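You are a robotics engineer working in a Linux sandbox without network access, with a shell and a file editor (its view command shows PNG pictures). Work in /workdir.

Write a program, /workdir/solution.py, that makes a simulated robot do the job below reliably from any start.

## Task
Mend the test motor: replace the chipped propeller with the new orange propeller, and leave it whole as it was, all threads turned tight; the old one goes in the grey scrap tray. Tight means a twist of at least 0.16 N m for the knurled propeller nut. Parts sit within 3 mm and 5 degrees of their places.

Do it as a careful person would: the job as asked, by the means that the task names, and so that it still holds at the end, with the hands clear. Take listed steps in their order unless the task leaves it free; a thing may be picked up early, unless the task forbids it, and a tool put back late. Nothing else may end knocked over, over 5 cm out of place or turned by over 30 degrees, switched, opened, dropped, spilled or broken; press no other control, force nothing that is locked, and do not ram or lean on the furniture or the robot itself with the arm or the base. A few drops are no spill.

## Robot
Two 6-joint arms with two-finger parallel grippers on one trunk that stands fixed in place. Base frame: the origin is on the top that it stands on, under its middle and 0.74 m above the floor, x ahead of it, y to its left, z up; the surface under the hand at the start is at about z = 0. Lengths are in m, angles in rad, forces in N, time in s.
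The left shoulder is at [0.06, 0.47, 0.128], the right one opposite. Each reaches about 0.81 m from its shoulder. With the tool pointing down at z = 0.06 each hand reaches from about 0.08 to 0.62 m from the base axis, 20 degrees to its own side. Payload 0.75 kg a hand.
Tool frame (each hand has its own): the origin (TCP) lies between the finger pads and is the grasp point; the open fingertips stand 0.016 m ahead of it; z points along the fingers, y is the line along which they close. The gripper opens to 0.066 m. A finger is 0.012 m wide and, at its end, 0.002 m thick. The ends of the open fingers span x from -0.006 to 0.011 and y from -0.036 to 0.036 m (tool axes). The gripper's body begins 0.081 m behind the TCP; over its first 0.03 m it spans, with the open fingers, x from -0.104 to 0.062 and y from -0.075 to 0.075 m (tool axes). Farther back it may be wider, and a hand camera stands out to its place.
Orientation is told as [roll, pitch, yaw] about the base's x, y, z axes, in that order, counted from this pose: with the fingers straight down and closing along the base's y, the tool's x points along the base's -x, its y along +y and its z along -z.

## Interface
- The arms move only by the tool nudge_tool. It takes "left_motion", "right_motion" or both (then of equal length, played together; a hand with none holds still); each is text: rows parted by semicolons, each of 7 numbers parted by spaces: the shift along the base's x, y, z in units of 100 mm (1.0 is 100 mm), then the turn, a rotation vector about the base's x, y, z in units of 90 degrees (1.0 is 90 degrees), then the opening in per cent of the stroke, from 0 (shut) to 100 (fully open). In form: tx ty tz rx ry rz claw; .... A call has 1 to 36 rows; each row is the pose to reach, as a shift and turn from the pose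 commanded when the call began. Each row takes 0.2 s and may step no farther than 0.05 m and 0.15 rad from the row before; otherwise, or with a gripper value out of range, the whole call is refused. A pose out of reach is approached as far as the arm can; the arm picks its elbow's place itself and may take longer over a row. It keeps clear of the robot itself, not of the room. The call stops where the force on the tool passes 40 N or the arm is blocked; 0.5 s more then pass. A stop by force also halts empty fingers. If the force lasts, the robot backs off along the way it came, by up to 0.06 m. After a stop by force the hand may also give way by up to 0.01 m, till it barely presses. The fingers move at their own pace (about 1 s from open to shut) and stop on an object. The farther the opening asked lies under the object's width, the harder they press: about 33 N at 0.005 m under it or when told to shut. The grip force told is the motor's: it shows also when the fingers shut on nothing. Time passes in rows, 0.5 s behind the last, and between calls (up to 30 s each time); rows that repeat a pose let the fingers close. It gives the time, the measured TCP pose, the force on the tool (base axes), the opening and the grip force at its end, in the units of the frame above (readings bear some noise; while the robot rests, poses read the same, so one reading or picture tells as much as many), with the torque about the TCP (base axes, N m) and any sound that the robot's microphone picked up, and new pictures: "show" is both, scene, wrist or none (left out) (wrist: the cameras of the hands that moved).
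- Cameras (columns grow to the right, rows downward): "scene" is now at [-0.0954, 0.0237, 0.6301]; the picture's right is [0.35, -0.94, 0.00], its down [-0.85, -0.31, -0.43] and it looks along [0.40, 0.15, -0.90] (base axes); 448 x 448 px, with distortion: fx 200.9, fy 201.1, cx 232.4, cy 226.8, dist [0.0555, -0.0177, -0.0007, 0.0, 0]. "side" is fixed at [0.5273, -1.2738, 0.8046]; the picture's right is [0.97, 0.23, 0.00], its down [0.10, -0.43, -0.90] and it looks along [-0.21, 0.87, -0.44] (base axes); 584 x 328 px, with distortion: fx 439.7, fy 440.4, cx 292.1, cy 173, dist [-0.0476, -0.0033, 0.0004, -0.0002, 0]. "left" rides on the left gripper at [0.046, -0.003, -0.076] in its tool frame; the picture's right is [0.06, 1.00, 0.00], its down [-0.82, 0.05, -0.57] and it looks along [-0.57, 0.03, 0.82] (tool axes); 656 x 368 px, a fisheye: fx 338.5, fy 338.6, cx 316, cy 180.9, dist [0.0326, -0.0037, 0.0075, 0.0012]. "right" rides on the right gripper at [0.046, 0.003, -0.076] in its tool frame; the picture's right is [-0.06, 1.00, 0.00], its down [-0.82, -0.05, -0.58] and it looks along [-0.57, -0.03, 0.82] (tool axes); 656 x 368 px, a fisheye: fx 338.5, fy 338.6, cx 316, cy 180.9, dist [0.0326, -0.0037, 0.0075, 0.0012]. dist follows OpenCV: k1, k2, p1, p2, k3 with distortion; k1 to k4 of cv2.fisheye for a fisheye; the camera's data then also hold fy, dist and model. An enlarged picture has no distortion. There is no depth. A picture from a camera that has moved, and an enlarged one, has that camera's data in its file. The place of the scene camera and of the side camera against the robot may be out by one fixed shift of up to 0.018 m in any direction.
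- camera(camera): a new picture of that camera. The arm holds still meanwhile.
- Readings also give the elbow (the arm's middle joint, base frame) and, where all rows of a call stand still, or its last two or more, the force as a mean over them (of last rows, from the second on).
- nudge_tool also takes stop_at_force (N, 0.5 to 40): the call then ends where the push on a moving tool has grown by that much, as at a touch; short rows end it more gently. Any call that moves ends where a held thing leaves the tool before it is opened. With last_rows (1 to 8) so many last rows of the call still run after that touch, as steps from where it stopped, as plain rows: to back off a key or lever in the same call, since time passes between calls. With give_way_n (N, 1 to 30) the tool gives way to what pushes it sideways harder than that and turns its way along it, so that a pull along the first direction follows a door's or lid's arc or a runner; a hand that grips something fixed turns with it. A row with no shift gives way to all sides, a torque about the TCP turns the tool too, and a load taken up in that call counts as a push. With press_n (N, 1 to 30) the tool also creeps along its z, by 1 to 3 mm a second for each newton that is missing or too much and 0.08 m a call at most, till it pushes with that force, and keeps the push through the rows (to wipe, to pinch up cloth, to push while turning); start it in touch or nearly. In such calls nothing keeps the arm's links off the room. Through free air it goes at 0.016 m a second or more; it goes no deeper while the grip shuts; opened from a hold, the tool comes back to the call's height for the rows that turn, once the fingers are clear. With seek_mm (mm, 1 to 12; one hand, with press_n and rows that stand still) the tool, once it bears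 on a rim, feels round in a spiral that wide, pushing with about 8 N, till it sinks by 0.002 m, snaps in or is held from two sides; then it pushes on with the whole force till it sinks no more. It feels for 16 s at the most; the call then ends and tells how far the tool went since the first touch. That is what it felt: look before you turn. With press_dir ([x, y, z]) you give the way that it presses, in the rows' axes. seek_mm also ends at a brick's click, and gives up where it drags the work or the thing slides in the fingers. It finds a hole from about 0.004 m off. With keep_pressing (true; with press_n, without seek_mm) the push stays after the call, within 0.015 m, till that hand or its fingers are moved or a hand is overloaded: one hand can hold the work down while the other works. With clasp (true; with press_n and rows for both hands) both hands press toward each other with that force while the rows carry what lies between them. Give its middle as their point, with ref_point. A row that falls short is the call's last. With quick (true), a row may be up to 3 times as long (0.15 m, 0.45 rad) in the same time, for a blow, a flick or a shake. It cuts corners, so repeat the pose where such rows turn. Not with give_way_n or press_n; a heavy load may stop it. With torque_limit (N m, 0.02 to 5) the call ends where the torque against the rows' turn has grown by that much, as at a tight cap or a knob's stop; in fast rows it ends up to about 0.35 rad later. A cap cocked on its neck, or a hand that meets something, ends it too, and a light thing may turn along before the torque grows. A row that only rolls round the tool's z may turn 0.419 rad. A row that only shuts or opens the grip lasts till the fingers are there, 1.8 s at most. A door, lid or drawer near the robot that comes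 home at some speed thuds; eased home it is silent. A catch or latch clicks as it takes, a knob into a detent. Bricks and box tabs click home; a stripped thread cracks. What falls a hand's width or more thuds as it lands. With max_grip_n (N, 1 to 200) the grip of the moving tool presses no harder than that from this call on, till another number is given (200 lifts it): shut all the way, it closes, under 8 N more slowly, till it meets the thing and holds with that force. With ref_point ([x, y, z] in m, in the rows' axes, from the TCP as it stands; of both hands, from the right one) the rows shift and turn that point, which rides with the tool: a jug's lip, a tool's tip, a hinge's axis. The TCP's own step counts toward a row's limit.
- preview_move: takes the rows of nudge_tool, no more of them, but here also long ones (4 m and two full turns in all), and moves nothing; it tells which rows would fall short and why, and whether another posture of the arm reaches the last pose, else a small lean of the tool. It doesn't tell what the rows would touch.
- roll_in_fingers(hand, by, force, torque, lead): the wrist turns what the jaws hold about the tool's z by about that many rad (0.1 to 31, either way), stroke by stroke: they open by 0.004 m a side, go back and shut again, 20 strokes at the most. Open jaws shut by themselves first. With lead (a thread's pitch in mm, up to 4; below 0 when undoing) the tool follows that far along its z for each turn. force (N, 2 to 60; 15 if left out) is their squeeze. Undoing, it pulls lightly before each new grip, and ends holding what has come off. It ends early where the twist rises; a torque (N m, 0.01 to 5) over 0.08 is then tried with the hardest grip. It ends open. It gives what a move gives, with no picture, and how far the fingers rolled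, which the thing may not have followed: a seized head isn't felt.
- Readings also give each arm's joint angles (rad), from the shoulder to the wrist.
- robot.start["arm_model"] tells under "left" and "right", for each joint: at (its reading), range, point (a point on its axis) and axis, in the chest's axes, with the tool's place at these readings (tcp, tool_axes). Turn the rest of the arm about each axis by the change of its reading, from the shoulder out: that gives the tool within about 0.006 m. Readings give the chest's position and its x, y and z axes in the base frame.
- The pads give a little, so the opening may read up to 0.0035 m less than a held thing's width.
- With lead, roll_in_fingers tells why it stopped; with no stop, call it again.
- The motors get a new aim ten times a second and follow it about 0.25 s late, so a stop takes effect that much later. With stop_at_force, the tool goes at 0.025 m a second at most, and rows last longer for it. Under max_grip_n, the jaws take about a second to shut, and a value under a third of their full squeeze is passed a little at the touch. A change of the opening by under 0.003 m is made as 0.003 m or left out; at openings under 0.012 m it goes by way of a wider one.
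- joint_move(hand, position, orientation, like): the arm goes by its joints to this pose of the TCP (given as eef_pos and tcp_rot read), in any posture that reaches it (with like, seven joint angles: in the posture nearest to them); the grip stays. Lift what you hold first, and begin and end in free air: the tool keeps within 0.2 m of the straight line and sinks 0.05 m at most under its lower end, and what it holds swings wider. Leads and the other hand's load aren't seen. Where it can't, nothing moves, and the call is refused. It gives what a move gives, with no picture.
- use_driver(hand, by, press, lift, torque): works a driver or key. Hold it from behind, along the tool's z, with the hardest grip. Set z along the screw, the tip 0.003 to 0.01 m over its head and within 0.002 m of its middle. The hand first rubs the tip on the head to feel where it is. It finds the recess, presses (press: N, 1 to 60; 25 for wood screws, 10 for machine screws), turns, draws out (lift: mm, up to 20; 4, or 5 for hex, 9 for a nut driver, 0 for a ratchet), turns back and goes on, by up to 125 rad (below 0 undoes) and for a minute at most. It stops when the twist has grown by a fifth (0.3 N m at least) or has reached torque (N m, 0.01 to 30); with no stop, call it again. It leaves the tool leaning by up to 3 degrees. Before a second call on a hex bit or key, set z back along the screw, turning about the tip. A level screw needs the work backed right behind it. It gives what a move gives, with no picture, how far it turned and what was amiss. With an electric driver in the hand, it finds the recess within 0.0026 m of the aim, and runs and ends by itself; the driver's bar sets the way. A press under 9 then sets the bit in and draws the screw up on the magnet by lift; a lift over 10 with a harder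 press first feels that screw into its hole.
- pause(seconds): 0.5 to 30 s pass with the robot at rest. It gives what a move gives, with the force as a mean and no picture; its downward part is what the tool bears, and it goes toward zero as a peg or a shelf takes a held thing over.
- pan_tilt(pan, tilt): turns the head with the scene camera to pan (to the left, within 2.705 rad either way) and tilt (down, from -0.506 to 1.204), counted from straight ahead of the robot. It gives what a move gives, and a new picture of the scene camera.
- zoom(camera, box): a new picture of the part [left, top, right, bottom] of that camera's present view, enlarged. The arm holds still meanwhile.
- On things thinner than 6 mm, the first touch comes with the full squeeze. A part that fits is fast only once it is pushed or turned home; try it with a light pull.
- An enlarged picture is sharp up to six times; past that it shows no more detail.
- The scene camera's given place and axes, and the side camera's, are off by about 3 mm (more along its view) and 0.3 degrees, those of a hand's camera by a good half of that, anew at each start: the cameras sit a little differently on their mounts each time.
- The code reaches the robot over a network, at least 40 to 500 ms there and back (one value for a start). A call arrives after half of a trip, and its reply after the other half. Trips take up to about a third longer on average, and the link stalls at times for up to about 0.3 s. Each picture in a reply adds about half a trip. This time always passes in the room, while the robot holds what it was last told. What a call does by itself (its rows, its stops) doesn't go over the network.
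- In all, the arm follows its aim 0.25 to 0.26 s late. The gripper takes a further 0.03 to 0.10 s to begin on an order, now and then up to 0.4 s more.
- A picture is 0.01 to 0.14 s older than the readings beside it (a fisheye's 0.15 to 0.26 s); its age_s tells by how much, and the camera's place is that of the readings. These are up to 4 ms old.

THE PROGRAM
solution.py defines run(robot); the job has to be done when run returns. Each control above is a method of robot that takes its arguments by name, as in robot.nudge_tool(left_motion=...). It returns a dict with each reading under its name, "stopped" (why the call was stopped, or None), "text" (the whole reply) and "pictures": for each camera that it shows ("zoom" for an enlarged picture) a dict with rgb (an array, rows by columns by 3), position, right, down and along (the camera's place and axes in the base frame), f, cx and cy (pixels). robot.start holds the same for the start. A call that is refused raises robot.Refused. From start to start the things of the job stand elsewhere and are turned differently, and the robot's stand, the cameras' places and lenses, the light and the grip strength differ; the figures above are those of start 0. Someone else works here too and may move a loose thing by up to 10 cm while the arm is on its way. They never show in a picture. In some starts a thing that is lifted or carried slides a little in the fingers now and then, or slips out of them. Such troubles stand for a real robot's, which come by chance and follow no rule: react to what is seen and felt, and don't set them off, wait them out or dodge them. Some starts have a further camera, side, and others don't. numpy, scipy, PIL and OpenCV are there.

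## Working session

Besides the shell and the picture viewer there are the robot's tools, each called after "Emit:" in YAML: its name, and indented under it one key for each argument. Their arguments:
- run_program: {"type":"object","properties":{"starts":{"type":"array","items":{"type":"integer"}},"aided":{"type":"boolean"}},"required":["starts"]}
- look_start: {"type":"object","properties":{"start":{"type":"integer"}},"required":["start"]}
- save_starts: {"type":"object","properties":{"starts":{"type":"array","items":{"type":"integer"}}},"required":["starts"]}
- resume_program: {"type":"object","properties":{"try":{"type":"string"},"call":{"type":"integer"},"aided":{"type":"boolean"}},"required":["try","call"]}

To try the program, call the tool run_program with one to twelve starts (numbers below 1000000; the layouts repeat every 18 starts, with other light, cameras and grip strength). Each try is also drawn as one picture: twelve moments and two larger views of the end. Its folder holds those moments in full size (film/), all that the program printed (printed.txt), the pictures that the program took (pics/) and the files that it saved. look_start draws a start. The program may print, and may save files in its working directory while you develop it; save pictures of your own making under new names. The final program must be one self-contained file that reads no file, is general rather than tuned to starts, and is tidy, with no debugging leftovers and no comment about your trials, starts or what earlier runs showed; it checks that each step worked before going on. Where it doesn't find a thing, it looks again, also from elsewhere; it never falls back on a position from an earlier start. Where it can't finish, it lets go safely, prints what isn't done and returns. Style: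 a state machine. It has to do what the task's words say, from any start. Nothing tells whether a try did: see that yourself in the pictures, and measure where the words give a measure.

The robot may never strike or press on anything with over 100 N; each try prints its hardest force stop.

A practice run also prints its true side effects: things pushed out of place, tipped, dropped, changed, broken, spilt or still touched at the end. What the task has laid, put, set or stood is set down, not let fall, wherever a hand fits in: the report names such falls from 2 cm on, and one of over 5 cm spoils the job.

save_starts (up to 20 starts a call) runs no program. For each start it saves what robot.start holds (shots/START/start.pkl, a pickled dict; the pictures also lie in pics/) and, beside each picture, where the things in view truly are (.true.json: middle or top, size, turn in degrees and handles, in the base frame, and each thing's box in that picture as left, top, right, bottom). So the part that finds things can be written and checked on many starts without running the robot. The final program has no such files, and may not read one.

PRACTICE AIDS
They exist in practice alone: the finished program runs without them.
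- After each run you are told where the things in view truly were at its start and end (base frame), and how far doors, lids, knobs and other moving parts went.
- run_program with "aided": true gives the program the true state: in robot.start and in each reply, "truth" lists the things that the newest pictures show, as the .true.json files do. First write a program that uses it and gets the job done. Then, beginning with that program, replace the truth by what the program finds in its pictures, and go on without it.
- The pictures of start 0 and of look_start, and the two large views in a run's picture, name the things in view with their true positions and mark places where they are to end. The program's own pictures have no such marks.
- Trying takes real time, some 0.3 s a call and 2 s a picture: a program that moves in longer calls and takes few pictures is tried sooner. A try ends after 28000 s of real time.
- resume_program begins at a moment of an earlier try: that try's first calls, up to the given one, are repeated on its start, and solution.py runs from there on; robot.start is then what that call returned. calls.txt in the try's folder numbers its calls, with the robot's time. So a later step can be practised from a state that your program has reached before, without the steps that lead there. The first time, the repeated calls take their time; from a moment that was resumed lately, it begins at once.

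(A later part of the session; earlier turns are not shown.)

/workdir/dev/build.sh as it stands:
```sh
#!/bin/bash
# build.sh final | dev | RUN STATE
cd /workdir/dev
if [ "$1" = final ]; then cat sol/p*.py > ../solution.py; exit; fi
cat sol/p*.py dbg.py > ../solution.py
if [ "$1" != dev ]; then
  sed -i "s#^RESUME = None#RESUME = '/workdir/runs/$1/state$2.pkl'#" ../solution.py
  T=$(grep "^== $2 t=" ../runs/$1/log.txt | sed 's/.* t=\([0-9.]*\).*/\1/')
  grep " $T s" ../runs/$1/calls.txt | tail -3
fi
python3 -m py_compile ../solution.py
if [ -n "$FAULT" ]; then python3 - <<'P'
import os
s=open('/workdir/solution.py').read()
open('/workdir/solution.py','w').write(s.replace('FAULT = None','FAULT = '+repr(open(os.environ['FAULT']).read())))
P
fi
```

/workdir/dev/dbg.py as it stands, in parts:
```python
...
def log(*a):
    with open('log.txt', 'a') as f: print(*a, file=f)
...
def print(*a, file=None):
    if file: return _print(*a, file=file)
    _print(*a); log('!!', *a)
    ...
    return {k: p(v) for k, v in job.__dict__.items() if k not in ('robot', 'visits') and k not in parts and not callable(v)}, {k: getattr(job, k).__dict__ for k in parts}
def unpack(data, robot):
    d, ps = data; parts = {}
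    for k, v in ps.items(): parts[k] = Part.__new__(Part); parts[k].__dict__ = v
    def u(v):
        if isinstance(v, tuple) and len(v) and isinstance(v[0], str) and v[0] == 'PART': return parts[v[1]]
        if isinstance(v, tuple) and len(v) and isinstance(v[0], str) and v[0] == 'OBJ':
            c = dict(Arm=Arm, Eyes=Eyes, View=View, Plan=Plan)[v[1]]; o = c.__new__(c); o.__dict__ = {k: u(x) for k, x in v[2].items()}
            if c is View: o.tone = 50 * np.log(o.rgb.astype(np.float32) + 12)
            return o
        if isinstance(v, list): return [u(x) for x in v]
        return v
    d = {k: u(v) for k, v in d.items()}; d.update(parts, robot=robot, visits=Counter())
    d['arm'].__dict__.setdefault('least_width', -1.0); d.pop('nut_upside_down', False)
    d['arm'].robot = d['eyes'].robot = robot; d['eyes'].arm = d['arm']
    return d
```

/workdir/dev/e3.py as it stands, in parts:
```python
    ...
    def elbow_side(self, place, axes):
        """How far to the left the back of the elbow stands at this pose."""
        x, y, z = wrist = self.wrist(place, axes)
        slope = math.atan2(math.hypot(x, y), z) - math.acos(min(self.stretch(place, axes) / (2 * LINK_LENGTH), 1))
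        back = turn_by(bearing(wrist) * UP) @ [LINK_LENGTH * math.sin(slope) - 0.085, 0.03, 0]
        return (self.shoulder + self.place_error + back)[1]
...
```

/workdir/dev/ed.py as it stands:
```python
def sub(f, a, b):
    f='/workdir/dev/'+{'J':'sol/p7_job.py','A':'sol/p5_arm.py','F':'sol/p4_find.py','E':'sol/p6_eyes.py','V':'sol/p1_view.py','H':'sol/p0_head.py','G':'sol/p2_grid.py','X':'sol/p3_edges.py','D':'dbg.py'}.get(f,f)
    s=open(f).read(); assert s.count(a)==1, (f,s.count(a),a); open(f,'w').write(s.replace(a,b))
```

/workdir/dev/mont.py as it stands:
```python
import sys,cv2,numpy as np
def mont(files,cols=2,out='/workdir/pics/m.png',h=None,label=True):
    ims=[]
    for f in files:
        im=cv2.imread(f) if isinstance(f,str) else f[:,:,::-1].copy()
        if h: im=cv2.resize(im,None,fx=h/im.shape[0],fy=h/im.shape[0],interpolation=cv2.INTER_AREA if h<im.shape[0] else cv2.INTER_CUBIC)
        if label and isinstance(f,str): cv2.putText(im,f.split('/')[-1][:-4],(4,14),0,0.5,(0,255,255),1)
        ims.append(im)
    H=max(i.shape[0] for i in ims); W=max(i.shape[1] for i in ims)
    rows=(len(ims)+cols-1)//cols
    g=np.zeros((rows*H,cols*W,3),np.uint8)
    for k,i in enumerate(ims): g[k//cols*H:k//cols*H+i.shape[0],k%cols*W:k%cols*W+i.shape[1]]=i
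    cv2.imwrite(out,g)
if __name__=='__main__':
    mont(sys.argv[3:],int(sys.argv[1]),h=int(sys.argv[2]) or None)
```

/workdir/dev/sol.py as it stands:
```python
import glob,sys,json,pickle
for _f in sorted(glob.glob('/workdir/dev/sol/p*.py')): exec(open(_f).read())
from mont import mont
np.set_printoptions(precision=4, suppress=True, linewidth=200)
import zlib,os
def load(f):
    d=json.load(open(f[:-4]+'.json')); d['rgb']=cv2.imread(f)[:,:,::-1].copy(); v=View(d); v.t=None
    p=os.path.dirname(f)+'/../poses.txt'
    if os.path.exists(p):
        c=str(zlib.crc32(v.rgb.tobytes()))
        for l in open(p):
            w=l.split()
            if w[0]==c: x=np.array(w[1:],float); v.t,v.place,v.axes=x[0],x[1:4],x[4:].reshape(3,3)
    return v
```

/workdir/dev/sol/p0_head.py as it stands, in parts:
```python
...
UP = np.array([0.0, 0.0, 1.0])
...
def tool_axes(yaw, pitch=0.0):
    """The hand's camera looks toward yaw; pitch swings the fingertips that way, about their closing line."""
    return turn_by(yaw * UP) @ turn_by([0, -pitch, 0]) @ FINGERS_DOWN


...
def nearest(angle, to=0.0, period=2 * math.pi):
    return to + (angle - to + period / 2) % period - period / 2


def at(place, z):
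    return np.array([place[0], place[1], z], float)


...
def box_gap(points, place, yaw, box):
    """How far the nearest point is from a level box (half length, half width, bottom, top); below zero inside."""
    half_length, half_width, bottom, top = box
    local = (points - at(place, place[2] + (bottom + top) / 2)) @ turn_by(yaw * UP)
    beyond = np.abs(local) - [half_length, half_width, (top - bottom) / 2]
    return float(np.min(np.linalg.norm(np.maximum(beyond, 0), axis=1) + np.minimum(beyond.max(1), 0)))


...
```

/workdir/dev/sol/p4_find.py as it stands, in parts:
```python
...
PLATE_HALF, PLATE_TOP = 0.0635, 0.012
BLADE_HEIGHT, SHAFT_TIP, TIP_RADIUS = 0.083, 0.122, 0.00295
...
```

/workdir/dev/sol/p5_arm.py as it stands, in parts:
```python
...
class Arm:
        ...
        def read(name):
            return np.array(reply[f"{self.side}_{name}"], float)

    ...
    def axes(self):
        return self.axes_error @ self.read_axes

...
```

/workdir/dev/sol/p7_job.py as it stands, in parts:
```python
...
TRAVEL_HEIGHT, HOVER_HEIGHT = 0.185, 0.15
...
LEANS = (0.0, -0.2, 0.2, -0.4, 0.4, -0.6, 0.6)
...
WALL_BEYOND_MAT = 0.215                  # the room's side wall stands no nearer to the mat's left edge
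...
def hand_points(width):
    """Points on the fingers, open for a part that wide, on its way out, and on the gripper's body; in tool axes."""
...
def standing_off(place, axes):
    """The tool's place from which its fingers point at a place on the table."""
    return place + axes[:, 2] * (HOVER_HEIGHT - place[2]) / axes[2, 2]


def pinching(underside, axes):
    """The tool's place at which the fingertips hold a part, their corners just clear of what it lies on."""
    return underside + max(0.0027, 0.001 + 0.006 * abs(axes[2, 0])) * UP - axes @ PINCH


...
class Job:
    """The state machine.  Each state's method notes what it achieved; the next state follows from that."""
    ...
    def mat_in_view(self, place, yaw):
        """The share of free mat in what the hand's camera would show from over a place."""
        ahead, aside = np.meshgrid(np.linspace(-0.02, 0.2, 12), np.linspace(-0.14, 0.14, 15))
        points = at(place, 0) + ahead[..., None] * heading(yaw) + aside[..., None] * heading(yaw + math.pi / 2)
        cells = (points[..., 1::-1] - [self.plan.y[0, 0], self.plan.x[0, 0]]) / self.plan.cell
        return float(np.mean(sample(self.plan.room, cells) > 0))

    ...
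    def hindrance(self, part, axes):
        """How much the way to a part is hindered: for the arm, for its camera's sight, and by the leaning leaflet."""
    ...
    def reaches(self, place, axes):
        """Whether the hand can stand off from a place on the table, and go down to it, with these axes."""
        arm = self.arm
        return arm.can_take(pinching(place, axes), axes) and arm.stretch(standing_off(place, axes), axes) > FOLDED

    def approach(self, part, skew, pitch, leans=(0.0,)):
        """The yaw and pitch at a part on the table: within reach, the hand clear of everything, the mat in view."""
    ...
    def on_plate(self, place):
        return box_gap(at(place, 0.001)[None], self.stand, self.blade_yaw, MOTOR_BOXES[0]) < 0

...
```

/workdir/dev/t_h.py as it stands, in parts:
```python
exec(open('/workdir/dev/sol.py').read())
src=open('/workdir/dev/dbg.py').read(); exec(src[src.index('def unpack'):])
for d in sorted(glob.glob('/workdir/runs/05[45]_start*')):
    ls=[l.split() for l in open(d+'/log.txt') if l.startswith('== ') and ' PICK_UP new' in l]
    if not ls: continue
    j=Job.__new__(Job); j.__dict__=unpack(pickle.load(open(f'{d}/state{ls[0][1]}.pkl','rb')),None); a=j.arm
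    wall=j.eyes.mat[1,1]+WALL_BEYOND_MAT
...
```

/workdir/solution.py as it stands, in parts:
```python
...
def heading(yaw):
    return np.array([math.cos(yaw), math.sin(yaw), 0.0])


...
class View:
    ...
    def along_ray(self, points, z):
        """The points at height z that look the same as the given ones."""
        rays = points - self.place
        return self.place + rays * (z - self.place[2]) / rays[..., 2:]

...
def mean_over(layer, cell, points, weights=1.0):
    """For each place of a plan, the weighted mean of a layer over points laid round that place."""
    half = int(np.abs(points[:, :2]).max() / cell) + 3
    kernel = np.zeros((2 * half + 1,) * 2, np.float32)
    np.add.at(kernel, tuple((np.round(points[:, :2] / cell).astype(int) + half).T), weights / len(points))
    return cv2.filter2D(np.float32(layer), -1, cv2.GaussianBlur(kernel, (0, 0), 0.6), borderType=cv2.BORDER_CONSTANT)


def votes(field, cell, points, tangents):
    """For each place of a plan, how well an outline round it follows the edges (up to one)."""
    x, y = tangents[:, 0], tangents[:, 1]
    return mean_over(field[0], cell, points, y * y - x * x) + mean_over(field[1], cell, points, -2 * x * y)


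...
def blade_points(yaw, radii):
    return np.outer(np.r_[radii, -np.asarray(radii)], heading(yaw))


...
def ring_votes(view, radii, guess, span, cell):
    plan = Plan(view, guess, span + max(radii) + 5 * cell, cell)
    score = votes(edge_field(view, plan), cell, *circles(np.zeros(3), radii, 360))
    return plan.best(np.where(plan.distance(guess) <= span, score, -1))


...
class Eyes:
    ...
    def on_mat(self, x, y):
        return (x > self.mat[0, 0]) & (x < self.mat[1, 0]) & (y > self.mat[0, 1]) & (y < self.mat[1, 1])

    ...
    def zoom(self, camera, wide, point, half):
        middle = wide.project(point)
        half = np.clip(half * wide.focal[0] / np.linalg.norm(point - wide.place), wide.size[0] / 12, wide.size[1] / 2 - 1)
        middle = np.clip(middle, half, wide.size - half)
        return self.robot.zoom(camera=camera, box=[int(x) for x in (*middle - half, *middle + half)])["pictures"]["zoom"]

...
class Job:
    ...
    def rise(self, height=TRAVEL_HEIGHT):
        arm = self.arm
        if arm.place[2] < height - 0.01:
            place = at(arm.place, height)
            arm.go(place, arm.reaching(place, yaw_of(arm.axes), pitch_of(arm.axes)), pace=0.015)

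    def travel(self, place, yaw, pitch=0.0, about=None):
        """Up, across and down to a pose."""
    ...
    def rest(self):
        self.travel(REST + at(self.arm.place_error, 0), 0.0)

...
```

```bash
cd /workdir/dev; cat > t_h2.py <<'E'
exec(open('/workdir/dev/sol.py').read())
src=open('/workdir/dev/dbg.py').read(); exec(src[src.index('def unpack'):])
def parts(self, part, axes):
        place, off, obstacles = pinching(part.place, axes), standing_off(part.place, axes), self.obstacles(part)
        fingers, body = (np.vstack([place + (points - back * UP) @ axes.T for back in (0, 0.025, 0.05, 0.08, 0.17)])
                         for points in hand_points(part.width))
        hand = np.vstack([fingers, body])
        left = max(hand[:, 1].max(), *(self.arm.elbow_side(at(each, TRAVEL_HEIGHT), axes) for each in (place, off)))
        wall = self.eyes.mat[1, 1] + WALL_BEYOND_MAT
        gaps=[box_gap(hand, *box) for box in obstacles]
        ray = np.linspace(part.place, off + axes @ self.eyes.mount, 25)[4:14]
        sight = min(box_gap(ray, *box) for box in obstacles)
        leaflet = np.min(self.eyes.mat[1, 0] - 0.035 + 0.6 * hand[:, 2] - hand[:, 0])
        return np.array([wall-left, body[:,2].min(), min(gaps), np.argmin(gaps), sight, leaflet])
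seen=set()
for d in sorted(glob.glob('/workdir/runs/05[0-5]_start*'))[::-1]:
    if not os.path.exists(d+'/log.txt'): continue
    n=int(d.split('start')[1])%18
    if n in seen: continue
    ls=[l.split() for l in open(d+'/log.txt') if l.startswith('== ') and ' PICK_UP new' in l]
    if not ls: continue
    seen.add(n)
    j=Job.__new__(Job); j.__dict__=unpack(pickle.load(open(f'{d}/state{ls[0][1]}.pkl','rb')),None); a=j.arm
    skew = nearest(j.stance[0] - j.blade_yaw, 0, math.pi)
    y,q=j.approach(j.new,skew,j.stance[1],LEANS)
    print(d[-12:],n,'lean',round(q-j.stance[1],2),'pitch',round(j.stance[1],2),j.new.place)
    if abs(q-j.stance[1])>0.01:
        for yaw in j.new.yaw+skew+np.array([0,math.pi]):
            for p in (j.stance[1],q):
                ax=tool_axes(yaw,p); print('    ',round(math.degrees(nearest(yaw))),round(p,2),parts(j,j.new,ax),round(j.hindrance(j.new,ax),2),j.reaches(j.new.place,ax),round(j.mat_in_view(j.new.place,yaw),2))
E
python3 t_h2.py
```

```text
055_start167 5 lean 0.0 pitch 0.0 [0.2732 0.2085 0.    ]
055_start165 3 lean 0.0 pitch 0.0 [0.3773 0.3117 0.    ]
055_start163 1 lean 0.0 pitch 0.0 [0.3763 0.3013 0.    ]
055_start161 17 lean 0.2 pitch 0.0 [0.4281 0.2771 0.    ]
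     100 0.0 [0.1925 0.1001 0.0011 7.     0.0628 0.0795] 1.11 True 0.69
     100 0.2 [0.2096 0.0848 0.016  7.     0.0716 0.0672] 0.08 True 0.69
     -80 0.0 [0.1935 0.1001 0.0011 7.     0.0396 0.0725] 1.11 True 0.63
     -80 0.2 [ 0.1774  0.0848 -0.0062  7.      0.0364  0.0812] inf True 0.63
055_start160 16 lean 0.0 pitch 0.0 [0.3628 0.2636 0.    ]
055_start159 15 lean 0.0 pitch 0.0 [0.3486 0.2798 0.    ]
055_start158 14 lean 0.0 pitch 0.0 [0.3541 0.2305 0.    ]
055_start157 13 lean 0.0 pitch 0.0 [0.2917 0.2989 0.    ]
055_start156 12 lean 0.0 pitch 0.0 [0.3816 0.3501 0.    ]
055_start155 11 lean 0.0 pitch 0.0 [0.3843 0.3264 0.    ]
054_start154 10 lean 0.0 pitch 0.0 [0.2721 0.3147 0.    ]
054_start153 9 lean 0.0 pitch -0.2 [0.1661 0.1071 0.    ]
054_start152 8 lean 0.0 pitch 0.0 [0.2596 0.2412 0.    ]
054_start151 7 lean 0.0 pitch 0.0 [0.3135 0.2759 0.    ]
054_start150 6 lean 0.0 pitch 0.0 [0.271  0.2067 0.    ]
054_start148 4 lean 0.0 pitch 0.0 [0.4731 0.2795 0.    ]
054_start146 2 lean 0.6 pitch 0.0 [0.3077 0.2291 0.    ]
     11 0.0 [ 0.1036  0.1001 -0.0067  7.      0.0423  0.1177] inf True 0.76
     11 0.6 [0.0715 0.0469 0.0074 7.     0.0661 0.1725] 0.25 True 0.76
     -169 0.0 [ 0.1024  0.1001 -0.0067  7.      0.0434  0.1569] inf True 0.61
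     -169 0.6 [0.1523 0.0469 0.0067 7.     0.0661 0.0709] 0.27 True 0.61
054_start144 0 lean 0.0 pitch 0.0 [0.3107 0.3539 0.    ]
```

```bash
cd /workdir/dev; cp -r sol sol_bak4; cat > e18.py <<'E'
from ed import sub
sub('J','''MOTOR_BOXES = ((PLATE_HALF, PLATE_HALF, 0, PLATE_TOP), (0.035, 0.035, 0, 0.08), (0.015, 0.075, 0, 0.065),
               (0.116, 0.013, 0.076, 0.09), (0.014, 0.014, 0, SHAFT_TIP))
''','''PLATE_BOX = PLATE_HALF, PLATE_HALF, 0, PLATE_TOP
MOTOR_BOXES = [(0.035, 0.035, 0, 0.08), (0.015, 0.075, 0, 0.065), (0.014, 0.014, 0, SHAFT_TIP)]
BLADES_BOX = 0.116, 0.013, 0.076, 0.09
''')
sub('J','''        motor = [(self.stand, self.blade_yaw, box) for box in MOTOR_BOXES[self.on_plate(part.place):]]
''','''        boxes = MOTOR_BOXES + [PLATE_BOX] * (not self.on_plate(part.place)) + [BLADES_BOX] * bool(self.on_motor)
        motor = [(self.stand, self.blade_yaw, box) for box in boxes]
''')
sub('J','self.blade_yaw, MOTOR_BOXES[0]) < 0','self.blade_yaw, PLATE_BOX) < 0')
E
python3 e18.py; python3 t_h2.py; awk 'length>120{print FILENAME": "FNR": "length}' sol/*.py; cat sol/p1_view.py sol/p2_grid.py sol/p3_edges.py
```

```text
055_start167 5 lean 0.0 pitch 0.0 [0.2732 0.2085 0.    ]
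055_start165 3 lean 0.0 pitch 0.0 [0.3773 0.3117 0.    ]
055_start163 1 lean 0.0 pitch 0.0 [0.3763 0.3013 0.    ]
055_start161 17 lean 0.0 pitch 0.0 [0.4281 0.2771 0.    ]
055_start160 16 lean 0.0 pitch 0.0 [0.3628 0.2636 0.    ]
055_start159 15 lean 0.0 pitch 0.0 [0.3486 0.2798 0.    ]
055_start158 14 lean 0.0 pitch 0.0 [0.3541 0.2305 0.    ]
055_start157 13 lean 0.0 pitch 0.0 [0.2917 0.2989 0.    ]
055_start156 12 lean 0.0 pitch 0.0 [0.3816 0.3501 0.    ]
055_start155 11 lean 0.0 pitch 0.0 [0.3843 0.3264 0.    ]
054_start154 10 lean 0.0 pitch 0.0 [0.2721 0.3147 0.    ]
054_start153 9 lean 0.0 pitch -0.2 [0.1661 0.1071 0.    ]
054_start152 8 lean 0.0 pitch 0.0 [0.2596 0.2412 0.    ]
054_start151 7 lean 0.0 pitch 0.0 [0.3135 0.2759 0.    ]
054_start150 6 lean 0.0 pitch 0.0 [0.271  0.2067 0.    ]
054_start148 4 lean 0.0 pitch 0.0 [0.4731 0.2795 0.    ]
054_start146 2 lean 0.0 pitch 0.0 [0.3077 0.2291 0.    ]
054_start144 0 lean 0.0 pitch 0.0 [0.3107 0.3539 0.    ]
sol/p4_find.py: 60: 124
sol/p4_find.py: 111: 128
sol/p4_find.py: 140: 125
sol/p6_eyes.py: 55: 122
sol/p6_eyes.py: 57: 121
sol/p6_eyes.py: 103: 130
sol/p7_job.py: 285: 121
sol/p7_job.py: 541: 128
# ---------------------------------------------------------------- cameras

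class View:
    """A picture with its lens and the camera's pose."""

    def __init__(self, picture):
        self.rgb = np.asarray(picture["rgb"])
        self.size = np.array(self.rgb.shape[1::-1])
        self.place = np.array(picture["position"], float)
        u, _, vt = np.linalg.svd(np.column_stack([picture[k] for k in ("right", "down", "along")]))
        self.axes = u @ vt
        self.focal = np.array([picture["f"], picture.get("fy", picture["f"])], float)
        self.centre = np.array([picture["cx"], picture["cy"]], float)
        self.model = picture.get("model")
        self.dist = picture.get("dist")
        self.tone = 50 * np.log(self.rgb.astype(np.float32) + 12)

    def pixels(self, points):
        """Pixels of points given in the camera's axes."""
        x, y, z = np.moveaxis(points, -1, 0)
        if self.model == "fisheye":
            r = np.hypot(x, y) + 1e-12
            t = np.arctan2(r, z)
            gain = t * np.polyval([*self.dist[3::-1], 1], t * t) / r
            u, v = x * gain, y * gain
        else:
            u, v = x / np.maximum(z, 1e-4), y / np.maximum(z, 1e-4)
            if self.model:
                k1, k2, p1, p2, k3 = self.dist
                r2 = np.minimum(u * u + v * v, 3.0)
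                gain = np.polyval([k3, k2, k1, 1], r2)
                u, v = (u * gain + 2 * p1 * u * v + p2 * (r2 + 2 * u * u),
                        v * gain + 2 * p2 * u * v + p1 * (r2 + 2 * v * v))
        return np.stack([u, v], -1) * self.focal + self.centre

    def project(self, points):
        return self.pixels((np.asarray(points, float) - self.place) @ self.axes)

    def rays(self, pixels):
        """Unit directions of pixels, found by walking along the lens model."""
        slopes = np.zeros_like(pixels, float)
        for _ in range(30):
            rays = np.column_stack([slopes, np.ones(len(slopes))])
            slopes += (pixels - self.pixels(rays)) / self.focal
        return rays / np.linalg.norm(rays, axis=1, keepdims=True) @ self.axes.T

    def shows(self, pixels, margin=0):
        return np.all((pixels >= margin) & (pixels <= self.size - 1 - margin), axis=-1)

    def along_ray(self, points, z):
        """The points at height z that look the same as the given ones."""
        rays = points - self.place
        return self.place + rays * (z - self.place[2]) / rays[..., 2:]

    def outline(self, points, tangents):
        """Pixels and unit normals of points on a curve."""
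        pixels = self.project(points)
        step = self.project(points + 1e-4 * tangents) - pixels
        step /= np.linalg.norm(step, axis=1, keepdims=True) + 1e-12
        return pixels, np.column_stack([step[:, 1], -step[:, 0]])


def sample(image, pixels, border=cv2.BORDER_REPLICATE):
    pixels = np.asarray(pixels, np.float32)
    return cv2.remap(image, pixels[..., 0], pixels[..., 1], cv2.INTER_LINEAR, borderMode=border)


class Plan:
    """A level square, on which pictures are drawn as seen from above."""

    def __init__(self, view, centre, half, cell):
        self.cell = cell
        steps = np.arange(-round(half / cell), round(half / cell) + 1) * cell
        self.x, self.y = np.meshgrid(centre[0] + steps, centre[1] + steps, indexing="ij")
        self.z = centre[2]
        self.pixels = view.project(np.dstack([self.x, self.y, np.full_like(self.x, self.z)]))
        self.seen = view.shows(self.pixels)

    def draw(self, image):
        return sample(image, self.pixels)

    def distance(self, place):
        return np.hypot(self.x - place[0], self.y - place[1])

    def best(self, score):
        k = np.unravel_index(score.argmax(), score.shape)
        return np.array([self.x[k], self.y[k], self.z]), float(score[k])


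def is_green(rgb):
    r, g, b = cv2.split(cv2.GaussianBlur(rgb.astype(np.float32), (0, 0), 1.2) + 2)
    return (g > 1.17 * r) & (g > b) & (b > 0.5 * g) & (g > 25)


# ---------------------------------------------------------------- the mat's grid

FINE, COARSE = 0.01, 0.05


def grid_lines(view):
    """Two layers: how much lighter the mat is than its surroundings, and where it shows."""
    mask = cv2.erode(is_green(view.rgb).astype(np.uint8), np.ones((5, 5), np.uint8)).astype(np.float32)
    grey = view.rgb.astype(np.float32).sum(2) + 10
    base = cv2.GaussianBlur(grey * mask, (0, 0), 4) / (cv2.GaussianBlur(mask, (0, 0), 4) + 1e-4)
    return np.dstack([np.clip(grey / (base + 1e-3) - 1, -0.15, 0.25) * mask, mask])


def grid_patches(view, lines, on_mat, cells):
    """Windowed patches of the mat from above: middle, x values, y values and line pattern."""
    middle = np.round(view.place + view.axes[:, 2] * view.place[2] * 0.6, 3)
    plan = Plan(view, at(middle, 0), 0.24, 0.001)
    both = plan.draw(lines) * (plan.seen & on_mat(plan.x, plan.y))[..., None]
    window = np.outer(*[np.hanning(cells + 2)[1:-1]] * 2)
    starts = range(0, len(both) - cells, cells // 2)
    for i in starts:
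        for j in starts:
            pattern, weight = (both[i:i + cells, j:j + cells, k] * window for k in (0, 1))
            total = weight.sum()
            if total > 0.45 * window.sum():
                xs, ys = plan.x[i:i + cells, 0], plan.y[0, j:j + cells]
                middle = np.array([weight.sum(1) @ xs, weight.sum(0) @ ys, 0]) / total
                yield middle, xs, ys, (pattern - weight * pattern.sum() / total) / total


def on_table(view, change, rays):
    """Where rays meet the table, once the camera is shifted and turned by change."""
    place, rays = view.place + change[:3], rays @ (turn_by(change[3:]) @ view.axes).T
    return place[:2] - rays[:, :2] * (place[2] / rays[:, 2])[:, None]


def move_view(view, change):
    view.place, view.axes = view.place + change[:3], turn_by(change[3:]) @ view.axes


def match_line_spacing(view, lines, on_mat):
    """Set the camera's height and axes by the spacing and direction of the lines."""
    sweep, found = np.arange(-24.0, 25.0), []
    for middle, xs, ys, pattern in grid_patches(view, lines, on_mat, 56):
        for axis in (0, 1):
            fx, fy = sweep + (axis == 0) / FINE, sweep + (axis == 1) / FINE
            power = np.abs(np.exp(-2j * np.pi * np.outer(fx, xs)) @ pattern @ np.exp(-2j * np.pi * np.outer(ys, fy)))
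            i, j = np.unravel_index(power.argmax(), power.shape)
            if 0 < min(i, j) and max(i, j) < len(sweep) - 1 and power[i, j] > 0.002:
                found.append([*middle, axis, fx[i] + peak_offset(*power[i - 1:i + 2, j]),
                              fy[j] + peak_offset(*power[i, j - 1:j + 2])])
    if len(found) < 8:
        return False
    found = np.array(found)
    pick = np.arange(len(found)), found[:, 3].astype(int)
    rays = [(found[:, :3] + step - view.place) @ view.axes for step in ([0, 0, 0], [0.002, 0, 0], [0, 0.002, 0])]

    def residuals(x):
        here, along_x, along_y = (on_table(view, np.r_[0, 0, x], r)[pick] / (0.002 * FINE) for r in rays)
        return np.r_[along_x - here - found[:, 4], along_y - here - found[:, 5]]

    move_view(view, np.r_[0, 0, robust_fit(residuals, 1.5, [0.015, 0.1, 0.1, 0.1])[0]])
    return True


def match_line_places(view, lines, on_mat):
    """Move the camera till the fine lines lie on whole centimetres; gives the share that does."""
    patches = list(grid_patches(view, lines, on_mat, 36))
    if len(patches) < 25:
        return 0.0
    middles = np.array([patch[0] for patch in patches])
    waves = np.array([[pattern.sum(1) @ np.exp(2j * np.pi * xs / FINE), pattern.sum(0) @ np.exp(2j * np.pi * ys / FINE)]
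                      for _, xs, ys, pattern in patches])
    weight = np.minimum(np.abs(waves) / (np.median(np.abs(waves)) + 1e-12), 1.3)
    common = np.angle((np.exp(1j * np.angle(waves)) * weight).sum(0)) * FINE / (2 * np.pi)
    wanted = middles[:, :2] - np.angle(waves) * FINE / (2 * np.pi) + common
    rays = (middles - view.place) @ view.axes
    change, left = robust_fit(lambda x: (nearest(on_table(view, x, rays) - wanted, 0, FINE) * weight).ravel(),
                              0.0004, [0.02, 0.02, 0.01, 0.05, 0.05, 0.05])
    move_view(view, change - np.r_[common, 0, 0, 0, 0])
    return float(np.mean(np.abs(left) < 0.0008 * weight.ravel()))


def match_coarse_lines(view, lines, on_mat):
    """Shift the camera by whole fine cells till the bold lines lie on multiples of their spacing."""
    count = round(COARSE / FINE)
    votes = np.zeros((2, count))
    for _, xs, ys, pattern in grid_patches(view, lines, on_mat, 36):
        for axis, (values, profile) in enumerate(((xs, pattern.sum(1)), (ys, pattern.sum(0)))):
            line = np.round(values / FINE).astype(int)
            close = np.abs(values / FINE - line) < 0.16
            np.add.at(votes[axis], line[close] % count, profile[close])
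    view.place = view.place - at(votes.argmax(1) * FINE, 0)


def register(view, on_mat):
    """Correct a view's pose by the grid, at once or by way of the lines' spacing; else it stays as it was."""
    place, axes, lines = view.place, view.axes, grid_lines(view)
    best, pose = 0.78, None
    for rounds in (0, 2):
        view.place, view.axes = place, axes
        if best < 0.92 and all(match_line_spacing(view, lines, on_mat) for _ in range(rounds)):
            share = [match_line_places(view, lines, on_mat) for _ in range(3)][-1]
            if share > best:
                best, pose = share, (view.place, view.axes)
    view.place, view.axes = pose or (place, axes)
    if pose:
        match_coarse_lines(view, lines, on_mat)
        view.place = at(nearest(view.place[:2], place[:2], COARSE), view.place[2])
    return pose is not None


# ---------------------------------------------------------------- edges and shapes

def peak_offset(before, peak, after):
    return 0.5 * (before - after) / np.minimum(before - 2 * peak + after, -1e-12)


def fit_edges(view, model, prior, reaches, rising=False):
    """Fit the unknowns of model, which gives pixels and normals, to the picture's edges.

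    Gives the unknowns and the share of the outline that lies on an edge.
    """
    image, x, share = cv2.GaussianBlur(view.tone, (0, 0), 0.8), np.zeros(len(prior)), 0.0
    for reach in reaches:
        pixels, normals = model(x)
        steps = np.arange(-reach - 1, reach + 1.01, 0.5)
        across = sample(image, pixels[:, None] + steps[None, :, None] * normals[:, None])
        steps, rise = steps[2:-2], across[:, 4:] - across[:, :-4]
        rise = rise.mean(2) if rising else np.linalg.norm(rise, axis=2)
        k = np.clip((rise * np.exp(-0.5 * (steps / reach / 1.2) ** 2)).argmax(1), 1, len(steps) - 2)
        before, peak, after = (rise[np.arange(len(k)), k + j] for j in (-1, 0, 1))
        good = (peak > 4) & (peak >= before) & (peak >= after) & view.shows(pixels, reach)
        if good.sum() < 8:
            return x, 0.0
        edge = pixels + (steps[k] + 0.5 * peak_offset(before, peak, after))[:, None] * normals
        x, left = robust_fit(lambda x: ((model(x)[0] - edge) * normals).sum(1)[good], max(0.7, reach / 4), prior, x)
        share = float(np.sum(np.abs(left) < max(1.2, reach / 3)) / len(good))
    return x, share


def polyline(corners, counts):
    """Points and tangents along straight edges."""
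    points, tangents = [], []
    for a, b, count in zip(corners, corners[1:], counts):
        points.append(a + np.linspace(0.08, 0.92, count)[:, None] * (b - a))
        tangents.append(np.tile((b - a) / np.linalg.norm(b - a), (count, 1)))
    return np.vstack(points), np.vstack(tangents)


def rectangle(centre, yaw, half_length, half_width):
    along, across = heading(yaw) * half_length, heading(yaw + math.pi / 2) * half_width
    corners = [centre + i * along + j * across for i, j in ((1, 1), (-1, 1), (-1, -1), (1, -1), (1, 1))]
    return polyline(corners, [round(half / 0.0015) for half in (half_length, half_width) * 2])


def circles(centre, radii, count=72):
    angles = np.arange(count) * 2 * math.pi / count
    spokes = np.column_stack([np.cos(angles), np.sin(angles), 0 * angles])
    return np.vstack([centre + r * spokes for r in radii]), np.tile(np.cross(UP, spokes), (len(radii), 1))


def edge_field(view, plan):
    """Edge directions from above, as vectors of the doubled angle whose length levels off at one."""
    image = cv2.GaussianBlur(plan.draw(view.tone), (0, 0), 1.3)
    gx, gy = (cv2.Sobel(image, cv2.CV_32F, j, i, scale=1.3 / 8) for i, j in ((1, 0), (0, 1)))
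    strength = ((gx * gx + gy * gy).sum(2) + 4) / (plan.seen + np.float32(1e-9))
    return (gx * gx - gy * gy).sum(2) / strength, (2 * gx * gy).sum(2) / strength


def mean_over(layer, cell, points, weights=1.0):
    """For each place of a plan, the weighted mean of a layer over points laid round that place."""
    half = int(np.abs(points[:, :2]).max() / cell) + 3
    kernel = np.zeros((2 * half + 1,) * 2, np.float32)
    np.add.at(kernel, tuple((np.round(points[:, :2] / cell).astype(int) + half).T), weights / len(points))
    return cv2.filter2D(np.float32(layer), -1, cv2.GaussianBlur(kernel, (0, 0), 0.6), borderType=cv2.BORDER_CONSTANT)


def votes(field, cell, points, tangents):
    """For each place of a plan, how well an outline round it follows the edges (up to one)."""
    x, y = tangents[:, 0], tangents[:, 1]
    return mean_over(field[0], cell, points, y * y - x * x) + mean_over(field[1], cell, points, -2 * x * y)
```

```bash
cd /workdir/dev; cat sol/p4_find.py sol/p6_eyes.py
```

```text
# ---------------------------------------------------------------- finding things

PLATE_HALF, PLATE_TOP = 0.0635, 0.012
BLADE_HEIGHT, SHAFT_TIP, TIP_RADIUS = 0.083, 0.122, 0.00295
TRAY_HALVES, TRAY_RIM, TRAY_FLOOR = (0.134, 0.0415), 0.022, 0.004
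SPINNER_SHAPE = np.array([[0, 19.9], [8, 19.6], [16, 19.3], [22, 17.3], [28, 15.2], [33, 13.9], [38, 11.5],
                          [42, 8.8], [45, 6.0], [47, 3.2], [48, 0]]) / 1000
BLADE_SHAPE = np.array([[20, 6.6], [40, 10.5], [55, 11.5], [70, 11.1], [90, 9.2], [105, 6.5]]) / 1000
FINGER_SHAPE = np.array([[11.4, 43.6, 0.6], [8.9, 33, 17.4], [-1.3, 33, 17.4], [-6.3, 33, -12.1]]) / 1000


def orangeness(rgb):
    r, g, b = cv2.split(cv2.GaussianBlur(rgb.astype(np.float32), (0, 0), 0.7) + 4)
    return np.clip((r / g - 1.42) / 0.2, 0, 1) * (g > 1.1 * b) * (r > 60)


def greyness(rgb):
    r, g, b = cv2.split(cv2.GaussianBlur(rgb.astype(np.float32), (0, 0), 1.0) + 4)
    return ((r > 0.85 * g) & (r < 1.55 * b)).astype(np.float32)


def tint_round(view, bore, radius):
    """Green over red and blue over green on the face round a bore."""
    r, g, b = np.median(sample(view.rgb, view.project(circles(bore, [radius])[0])[None])[0], 0) + 4.0
    return np.array([g / r, b / g])


def is_black(rgb):
    return (cv2.GaussianBlur(rgb, (0, 0), 1.0).max(2) < 85) & ~is_green(rgb)


def finger_offset(view, place, axes):
    """Where the open fingers show, in the tool's axes, against where they should; and how well they fit."""
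    def model(x):
        sides = []
        for side in (1, -1):
            points, tangents = polyline(FINGER_SHAPE * [1, side, 1], (25, 25, 35))
            sides.append(view.outline(place + (points + x) @ axes.T, -side * tangents @ axes.T))
        return tuple(np.vstack(part) for part in zip(*sides))

    return fit_edges(view, model, [0.003] * 3, (12, 6, 3, 2), rising=True)


def find_rectangle(view, guess, span, halves, yaws, cell, solid=False):
    """The best level, grey rectangle near a guess: its middle, its yaw and the share of its edges that shows.

    Of a solid one, the lower edges that face the camera count as well.
    """
    def edges(middle, yaw):
        points, tangents = rectangle(middle, yaw, *halves)
        facing = (np.cross(tangents, UP) * (view.place - points)).sum(1) > 0.15 * view.place[2]
        lower = facing & solid
        return np.vstack([points, points[lower] * [1, 1, 0]]), np.vstack([tangents, tangents[lower]])

    plan = Plan(view, guess, span + math.hypot(*halves) + 0.02, cell)
    field, grey, found = edge_field(view, plan), plan.draw(greyness(view.rgb)), []
    for yaw in yaws:
        inside = np.vstack([rectangle(np.zeros(3), yaw, halves[0] - k, halves[1] - k)[0] for k in (0.008, 0.02)])
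        points, tangents = edges(guess, yaw)
        score = votes(field, cell, view.along_ray(points, guess[2]) - guess, tangents) + 0.3 * mean_over(grey, cell, inside)
        found.append((*plan.best(np.where(plan.distance(guess) <= span, score, -1)), yaw))
    middle, _, yaw = max(found, key=lambda entry: entry[1])
    points, tangents = edges(middle, yaw)

    def model(x):
        turn = turn_by(x[2] * UP).T
        return view.outline((points - middle) @ turn + middle + at(x, 0), tangents @ turn)

    x, share = fit_edges(view, model, [0.005, 0.005, 0.05], (5, 3, 2))
    return middle + at(x, 0), yaw + x[2], share


def find_plate(view, guess, span, yaw=None):
    """The middle and yaw of the stand's plate, and the share of its edges that shows."""
    halves, guess = (PLATE_HALF, PLATE_HALF), at(guess, PLATE_TOP)
    if yaw is None:
        guess, yaw, _ = find_rectangle(view, guess, span, halves, np.radians(np.arange(0, 90, 4)), 0.002, True)
        span = 0.02
    return find_rectangle(view, guess, span, halves, yaw + np.radians(np.arange(-6, 7, 1.5)), 0.001, True)


def blade_points(yaw, radii):
    return np.outer(np.r_[radii, -np.asarray(radii)], heading(yaw))


def blade_direction(view, hub):
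    """The yaw of the blades round a hub, and how fully orange they show along it.

    What is black may be a finger in front of a blade, so it counts neither for nor against.
    """
    def mean_at(layer, points, yaws):
        pixels = view.project(hub + points @ Rotation.from_rotvec(-np.outer(yaws, UP)).as_matrix())
        return (sample(layer, pixels) * view.shows(pixels)).mean(1)

    orange, yaws = orangeness(view.rgb), np.radians(np.arange(0, 180, 1.0))
    fullness = mean_at(orange, blade_points(0, np.arange(0.035, 0.09, 0.002)), yaws)
    yaws = yaws[fullness.argmax()] + np.radians(np.arange(-18, 18, 0.2))
    blade = np.array([[r, k * np.interp(r, *BLADE_SHAPE.T), 0]
                      for r in np.arange(0.024, 0.1, 0.003) for k in np.linspace(-0.97, 0.97, 25)])
    evidence = orange - (1 - orange) * ~is_black(view.rgb)
    return yaws[mean_at(evidence, np.vstack([blade, -blade]), yaws).argmax()], float(fullness.max())


def propeller_candidates(view, guess, span, count=5):
    """Middles of the long orange things on the table, the likeliest first."""
    plan = Plan(view, guess, span + 0.15, 0.002)
    orange, score = plan.draw(orangeness(view.rgb)) * plan.seen, -1
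    for yaw in np.radians(np.arange(0, 180, 3)):
        blades = blade_points(yaw, np.arange(0.02, 0.112, 0.002))
        beside = heading(yaw + math.pi / 2) * 0.02
        around = np.vstack([blades + beside, blades - beside, np.tile(blade_points(yaw, np.arange(0.12, 0.14, 0.002)), (5, 1))])
        score = np.maximum(score, mean_over(orange, plan.cell, blades) - mean_over(orange, plan.cell, around))
    score = np.where(plan.distance(guess) <= span, score, -1)
    for _ in range(count):
        place, best = plan.best(score)
        if best > 0.3:
            yield place
        score[plan.distance(place) < 0.06] = -1


def ring_votes(view, radii, guess, span, cell):
    plan = Plan(view, guess, span + max(radii) + 5 * cell, cell)
    score = votes(edge_field(view, plan), cell, *circles(np.zeros(3), radii, 360))
    return plan.best(np.where(plan.distance(guess) <= span, score, -1))


def find_ring(view, radii, guess, span, slack=0.0, cell=0.00025):
    """The middle of a level ring near a guess whose height is known within slack, and how well it fits."""
    heights = guess[2] + 0.002 * np.arange(-round(slack / 0.002), round(slack / 0.002) + 1)
    middle, score = max((ring_votes(view, radii, view.along_ray(guess, z), span, cell) for z in heights),
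                        key=lambda entry: entry[1])
    reach = max(2, round(0.0005 * view.focal[0] / np.linalg.norm(middle - view.place)))
    x, _ = fit_edges(view, lambda x: view.outline(*circles(middle + x, radii)),
                     [0.003, 0.003, max(slack, 1e-5)], (reach + 1, reach))
    return middle + x, score


def ring_on_shaft(view, radii, axis, heights):
    """The height at which a ring sits on the shaft, and how well it fits."""
    middle, score = max((ring_votes(view, radii, at(axis, z), 0.0003, 0.00025) for z in heights), key=lambda entry: entry[1])
    x, _ = fit_edges(view, lambda x: view.outline(*circles(middle + x, radii)), [0.0002, 0.0002, 0.002], (4, 3))
    return middle[2] + x[2], score


def ring_tilt(view, radii, middle, hinge):
    """The middle of a ring that may be tilted about a hinge, and that tilt."""
    points, tangents = circles(np.zeros(3), radii)

    def model(x):
        turn = turn_by(x[3] * hinge).T
        return view.outline(middle + x[:3] + points @ turn, tangents @ turn)

    x, _ = fit_edges(view, model, [0.003, 0.003, 0.003, 0.2], (8, 5, 3))
    return middle + x[:3], x[3]


def countersink(view, middle, bore):
    """How clearly a second edge shows round a bore."""
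    radii = bore + np.arange(-14, 86) * 0.00005
    spokes = circles(np.zeros(3), [1.0])[0][:, None] * radii[:, None]
    tones = sample(cv2.GaussianBlur(view.tone, (0, 0), 0.8), view.project(middle + spokes))
    edges = np.linalg.norm(tones[:, 4:] - tones[:, :-4], axis=2)
    near, face = edges[:, :44], edges[:, 54:]
    second = np.where(np.abs(np.arange(44) - near.argmax(1)[:, None]) > 8, near, 0)
    return float(np.median(second.max(1) - face.max(1)))


def spinner_outline(view, top):
    """Pixels and outward normals of the outline of a spinner with its point at top."""
    depth = SPINNER_SHAPE[-1, 0]
    surface = np.vstack([circles(UP * (z - depth), [r], 90)[0] for z, r in SPINNER_SHAPE])
    pixels = view.project(top + surface)
    normals = circles(np.zeros(3), [1.0], 90)[0][:, :2]
    return pixels[(pixels @ normals.T).argmax(0)], normals


def find_spinner(view, guess, span, slack=0.0):
    """The point of an upright spinner near a guess whose height is known within slack, and how well it fits."""
    pixels, _ = spinner_outline(view, guess)
    middle = guess - UP * SPINNER_SHAPE[-1, 0] / 2
    rim = view.along_ray(view.place + view.rays(pixels), middle[2])
    sides = np.roll(rim, -3, 0) - np.roll(rim, 3, 0)
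    plan = Plan(view, middle, span + 0.045, 0.0007)
    score = votes(edge_field(view, plan), plan.cell, rim - middle, sides / np.linalg.norm(sides, axis=1)[:, None])
    score += 0.5 * mean_over(plan.draw(greyness(view.rgb)), plan.cell, 0.8 * (rim - middle))
    top = at(plan.best(np.where(plan.distance(middle) <= span, score, -1))[0], guess[2])
    x, share = fit_edges(view, lambda x: spinner_outline(view, top + x), [0.003, 0.003, max(slack, 1e-5)], (10, 6, 4))
    return top + x, share


def likeness(before, after, place, half):
    """How alike two pictures show the edges round a place (up to one)."""
    plans = [(view, Plan(view, place, half, 0.001)) for view in (before, after)]
    a, b = (np.ravel(edge_field(view, plan)) for view, plan in plans)
    return float(a @ b / np.linalg.norm(a) / np.linalg.norm(b))


# ---------------------------------------------------------------- looking

BENCH = np.array([0.34, 0.14, 0.0])      # the middle of what the arm can work on
BENCH_HALF = 0.34


class Eyes:
    """The hand's camera and the scene camera, with their pictures put into the grid's frame."""

    def __init__(self, robot, arm):
        self.robot, self.arm = robot, arm
        self.lens = View(robot.start["pictures"][arm.side])
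        self.told_mount = arm.axes.T @ (self.lens.place - arm.place)
        self.mount, self.mount_axes, self.mount_fit = self.told_mount, arm.axes.T @ self.lens.axes, 0.0
        self.head, self.head_shift, self.head_turn = None, np.zeros(3), np.eye(3)
        self.mat = np.array([[-1.0, -1.0], [1.0, 1.0]])
        self.fixed = False
        self.measure_mount(self.lens, arm.place, arm.axes)

    def on_mat(self, x, y):
        return (x > self.mat[0, 0]) & (x < self.mat[1, 0]) & (y > self.mat[0, 1]) & (y < self.mat[1, 1])

    def measure_mount(self, view, place, axes):
        """Learn where the camera sits on the hand from where it shows the open fingers."""
        if self.arm.width > FULL_GAP - 0.0005:
            offset, share = finger_offset(view, place, axes)
            if share > self.mount_fit:
                self.mount, self.mount_fit = self.told_mount - offset, share

    def hand_view(self, picture):
        """A picture of the hand's camera, posed by the arm's known error; and the tool's pose as read."""
        view, arm = View(picture), self.arm
        axes = arm.read_axes if "dist" not in picture else view.axes @ self.mount_axes.T
        place = view.place - axes @ self.told_mount
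        if "dist" in picture and self.mount_fit < 0.9:
            self.measure_mount(view, place, axes)
        view.place = place + arm.place_error + arm.axes_error @ axes @ self.mount
        view.axes = arm.axes_error @ view.axes
        return view, place, axes

    def look(self):
        """A picture from the hand; where it shows the grid, the arm learns its true pose from it."""
        side = self.arm.side
        self.arm.come_to_rest()
        view, place, axes = self.hand_view(self.robot.camera(camera=side)["pictures"][side])
        self.fixed = register(view, self.on_mat)
        if self.fixed:
            true_axes = view.axes @ self.mount_axes.T
            self.arm.axes_error = true_axes @ axes.T
            self.arm.place_error = view.place - true_axes @ self.mount - place
        return view

    def zoom(self, camera, wide, point, half):
        middle = wide.project(point)
        half = np.clip(half * wide.focal[0] / np.linalg.norm(point - wide.place), wide.size[0] / 12, wide.size[1] / 2 - 1)
        middle = np.clip(middle, half, wide.size - half)
        return self.robot.zoom(camera=camera, box=[int(x) for x in (*middle - half, *middle + half)])["pictures"]["zoom"]

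    def close_up(self, point, half=0.024):
        """An enlarged picture from the hand."""
        self.arm.come_to_rest()
        self.lens.place, self.lens.axes = self.arm.place + self.arm.axes @ self.mount, self.arm.axes @ self.mount_axes
        return self.hand_view(self.zoom(self.arm.side, self.lens, point, half))[0]

    def head_view(self, picture):
        view = View(picture)
        view.place, view.axes = view.place + self.head_shift, self.head_turn @ view.axes
        return view

    def turn_head(self, pan, tilt):
        self.head_shift, self.head_turn = np.zeros(3), np.eye(3)
        self.head = View(self.robot.pan_tilt(pan=pan, tilt=tilt)["pictures"]["scene"])

    def overview(self, point=BENCH, half=BENCH_HALF):
        """An enlarged picture from the head."""
        return self.head_view(self.zoom("scene", self.head, point, half))

    def correct_head(self, view, shift, turn):
        """Shift and turn a picture from the head, and all that follow."""
        self.head_shift, self.head_turn = self.head_shift + shift, turn @ self.head_turn
        for each in (view, self.head):
            each.place, each.axes = each.place + shift, turn @ each.axes

    def register_head(self, view):
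        place, axes = view.place, view.axes
        found = register(view, self.on_mat)
        shift, turn = view.place - place, view.axes @ axes.T
        view.place, view.axes = place, axes
        self.correct_head(view, shift, turn)
        return found

    def find_mat(self, view, near):
        """Note the bounds of the mat round a place; gives a plan with the room that is free on it."""
        plan = Plan(view, BENCH, 0.42, 0.003)
        green = (plan.draw(is_green(view.rgb).astype(np.float32)) > 0.5) & plan.seen
        green = cv2.morphologyEx(green.astype(np.uint8), cv2.MORPH_OPEN, np.ones((3, 3), np.uint8))
        labels = cv2.connectedComponents(green, connectivity=4)[1]
        counts = np.bincount(labels[(plan.distance(near) < 0.2) & (green > 0)], minlength=2)
        if counts.max() < 500:
            raise Trouble("the mat does not show")
        mat = labels == counts.argmax()
        self.mat = np.array([[f(plan.x[mat]), f(plan.y[mat])] for f in (np.min, np.max)]) + [[-0.006], [0.006]]
        mat = cv2.morphologyEx((green & self.on_mat(plan.x, plan.y)).astype(np.uint8), cv2.MORPH_CLOSE, np.ones((3, 3), np.uint8))
        plan.room = cv2.distanceTransform(mat, cv2.DIST_L2, 5) * plan.cell
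        return plan
```

```bash
cd /workdir/dev; cat > e19.py <<'E'
from ed import sub
sub('F','''        score = votes(field, cell, view.along_ray(points, guess[2]) - guess, tangents) + 0.3 * mean_over(grey, cell, inside)
''','''        score = votes(field, cell, view.along_ray(points, guess[2]) - guess, tangents)
        score = score + 0.3 * mean_over(grey, cell, inside)
''')
sub('F','''        around = np.vstack([blades + beside, blades - beside, np.tile(blade_points(yaw, np.arange(0.12, 0.14, 0.002)), (5, 1))])
''','''        beyond = np.tile(blade_points(yaw, np.arange(0.12, 0.14, 0.002)), (5, 1))
        around = np.vstack([blades + beside, blades - beside, beyond])
''')
sub('F','''    middle, score = max((ring_votes(view, radii, at(axis, z), 0.0003, 0.00025) for z in heights), key=lambda entry: entry[1])
''','''    middle, score = max((ring_votes(view, radii, at(axis, z), 0.0003, 0.00025) for z in heights),
                        key=lambda entry: entry[1])
''')
sub('E','''        half = np.clip(half * wide.focal[0] / np.linalg.norm(point - wide.place), wide.size[0] / 12, wide.size[1] / 2 - 1)
        middle = np.clip(middle, half, wide.size - half)
        return self.robot.zoom(camera=camera, box=[int(x) for x in (*middle - half, *middle + half)])["pictures"]["zoom"]
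''','''        half = half * wide.focal[0] / np.linalg.norm(point - wide.place)
        half = np.clip(half, wide.size[0] / 12, wide.size[1] / 2 - 1)
        middle = np.clip(middle, half, wide.size - half)
        box = [int(x) for x in (*middle - half, *middle + half)]
        return self.robot.zoom(camera=camera, box=box)["pictures"]["zoom"]
''')
sub('E','''        mat = cv2.morphologyEx((green & self.on_mat(plan.x, plan.y)).astype(np.uint8), cv2.MORPH_CLOSE, np.ones((3, 3), np.uint8))
        plan.room = cv2.distanceTransform(mat, cv2.DIST_L2, 5) * plan.cell
''','''        free = (green & self.on_mat(plan.x, plan.y)).astype(np.uint8)
        free = cv2.morphologyEx(free, cv2.MORPH_CLOSE, np.ones((3, 3), np.uint8))
        plan.room = cv2.distanceTransform(free, cv2.DIST_L2, 5) * plan.cell
''')
sub('J','''"""The yaw and pitch at which parts go on and off the motor: across the blades, within reach, the mat in view."""''','''"""The yaw and pitch at which parts go on and off the motor: across the blades, in reach, the mat in view."""''')
sub('J','''        self.travel(at(self.stand, 0.23 if self.held else 0.2) - 0.03 * heading(self.stance[0]) * (not self.held), *self.stance)
''','''        over = at(self.stand, 0.23) if self.held else at(self.stand, 0.2) - 0.03 * heading(self.stance[0])
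        self.travel(over, *self.stance)
''')
sub('J','''            except (Trouble, self.robot.Refused, np.linalg.LinAlgError) as trouble:''','''            except self.troubles as trouble:''')
sub('J','''                self.rise()
                return
            except Trouble as trouble:''','''                self.rise()
                return
            except self.troubles as trouble:''')
sub('J','''            self.rest()
        except Trouble as trouble:
            print(f"While getting clear: {trouble}")
''','''            self.rest()
        except self.troubles as trouble:
            print(f"While getting clear: {trouble}")
''')
sub('J','''        self.visits = Counter()
''','''        self.visits = Counter()
        self.troubles = Trouble, robot.Refused, ValueError, cv2.error
''')
sub('D','''if k not in ('robot', 'visits') and''','''if k not in ('robot', 'visits', 'troubles') and''')
sub('D','''d.update(parts, robot=robot, visits=Counter())''','''d.update(parts, robot=robot, visits=Counter(), troubles=(Trouble, getattr(robot, 'Refused', Trouble), ValueError, cv2.error))''')
E
python3 e19.py; awk 'length>120{print FILENAME": "FNR": "length}' sol/*.py; cat ed.py; ./build.sh final; python3 -m py_compile ../solution.py; wc ../solution.py; grep -c FAULT ../solution.py
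```

```text
def sub(f, a, b):
    f='/workdir/dev/'+{'J':'sol/p7_job.py','A':'sol/p5_arm.py','F':'sol/p4_find.py','E':'sol/p6_eyes.py','V':'sol/p1_view.py','H':'sol/p0_head.py','G':'sol/p2_grid.py','X':'sol/p3_edges.py','D':'dbg.py'}.get(f,f)
    s=open(f).read(); assert s.count(a)==1, (f,s.count(a),a); open(f,'w').write(s.replace(a,b))
 1794 10393 87299 ../solution.py
0
```

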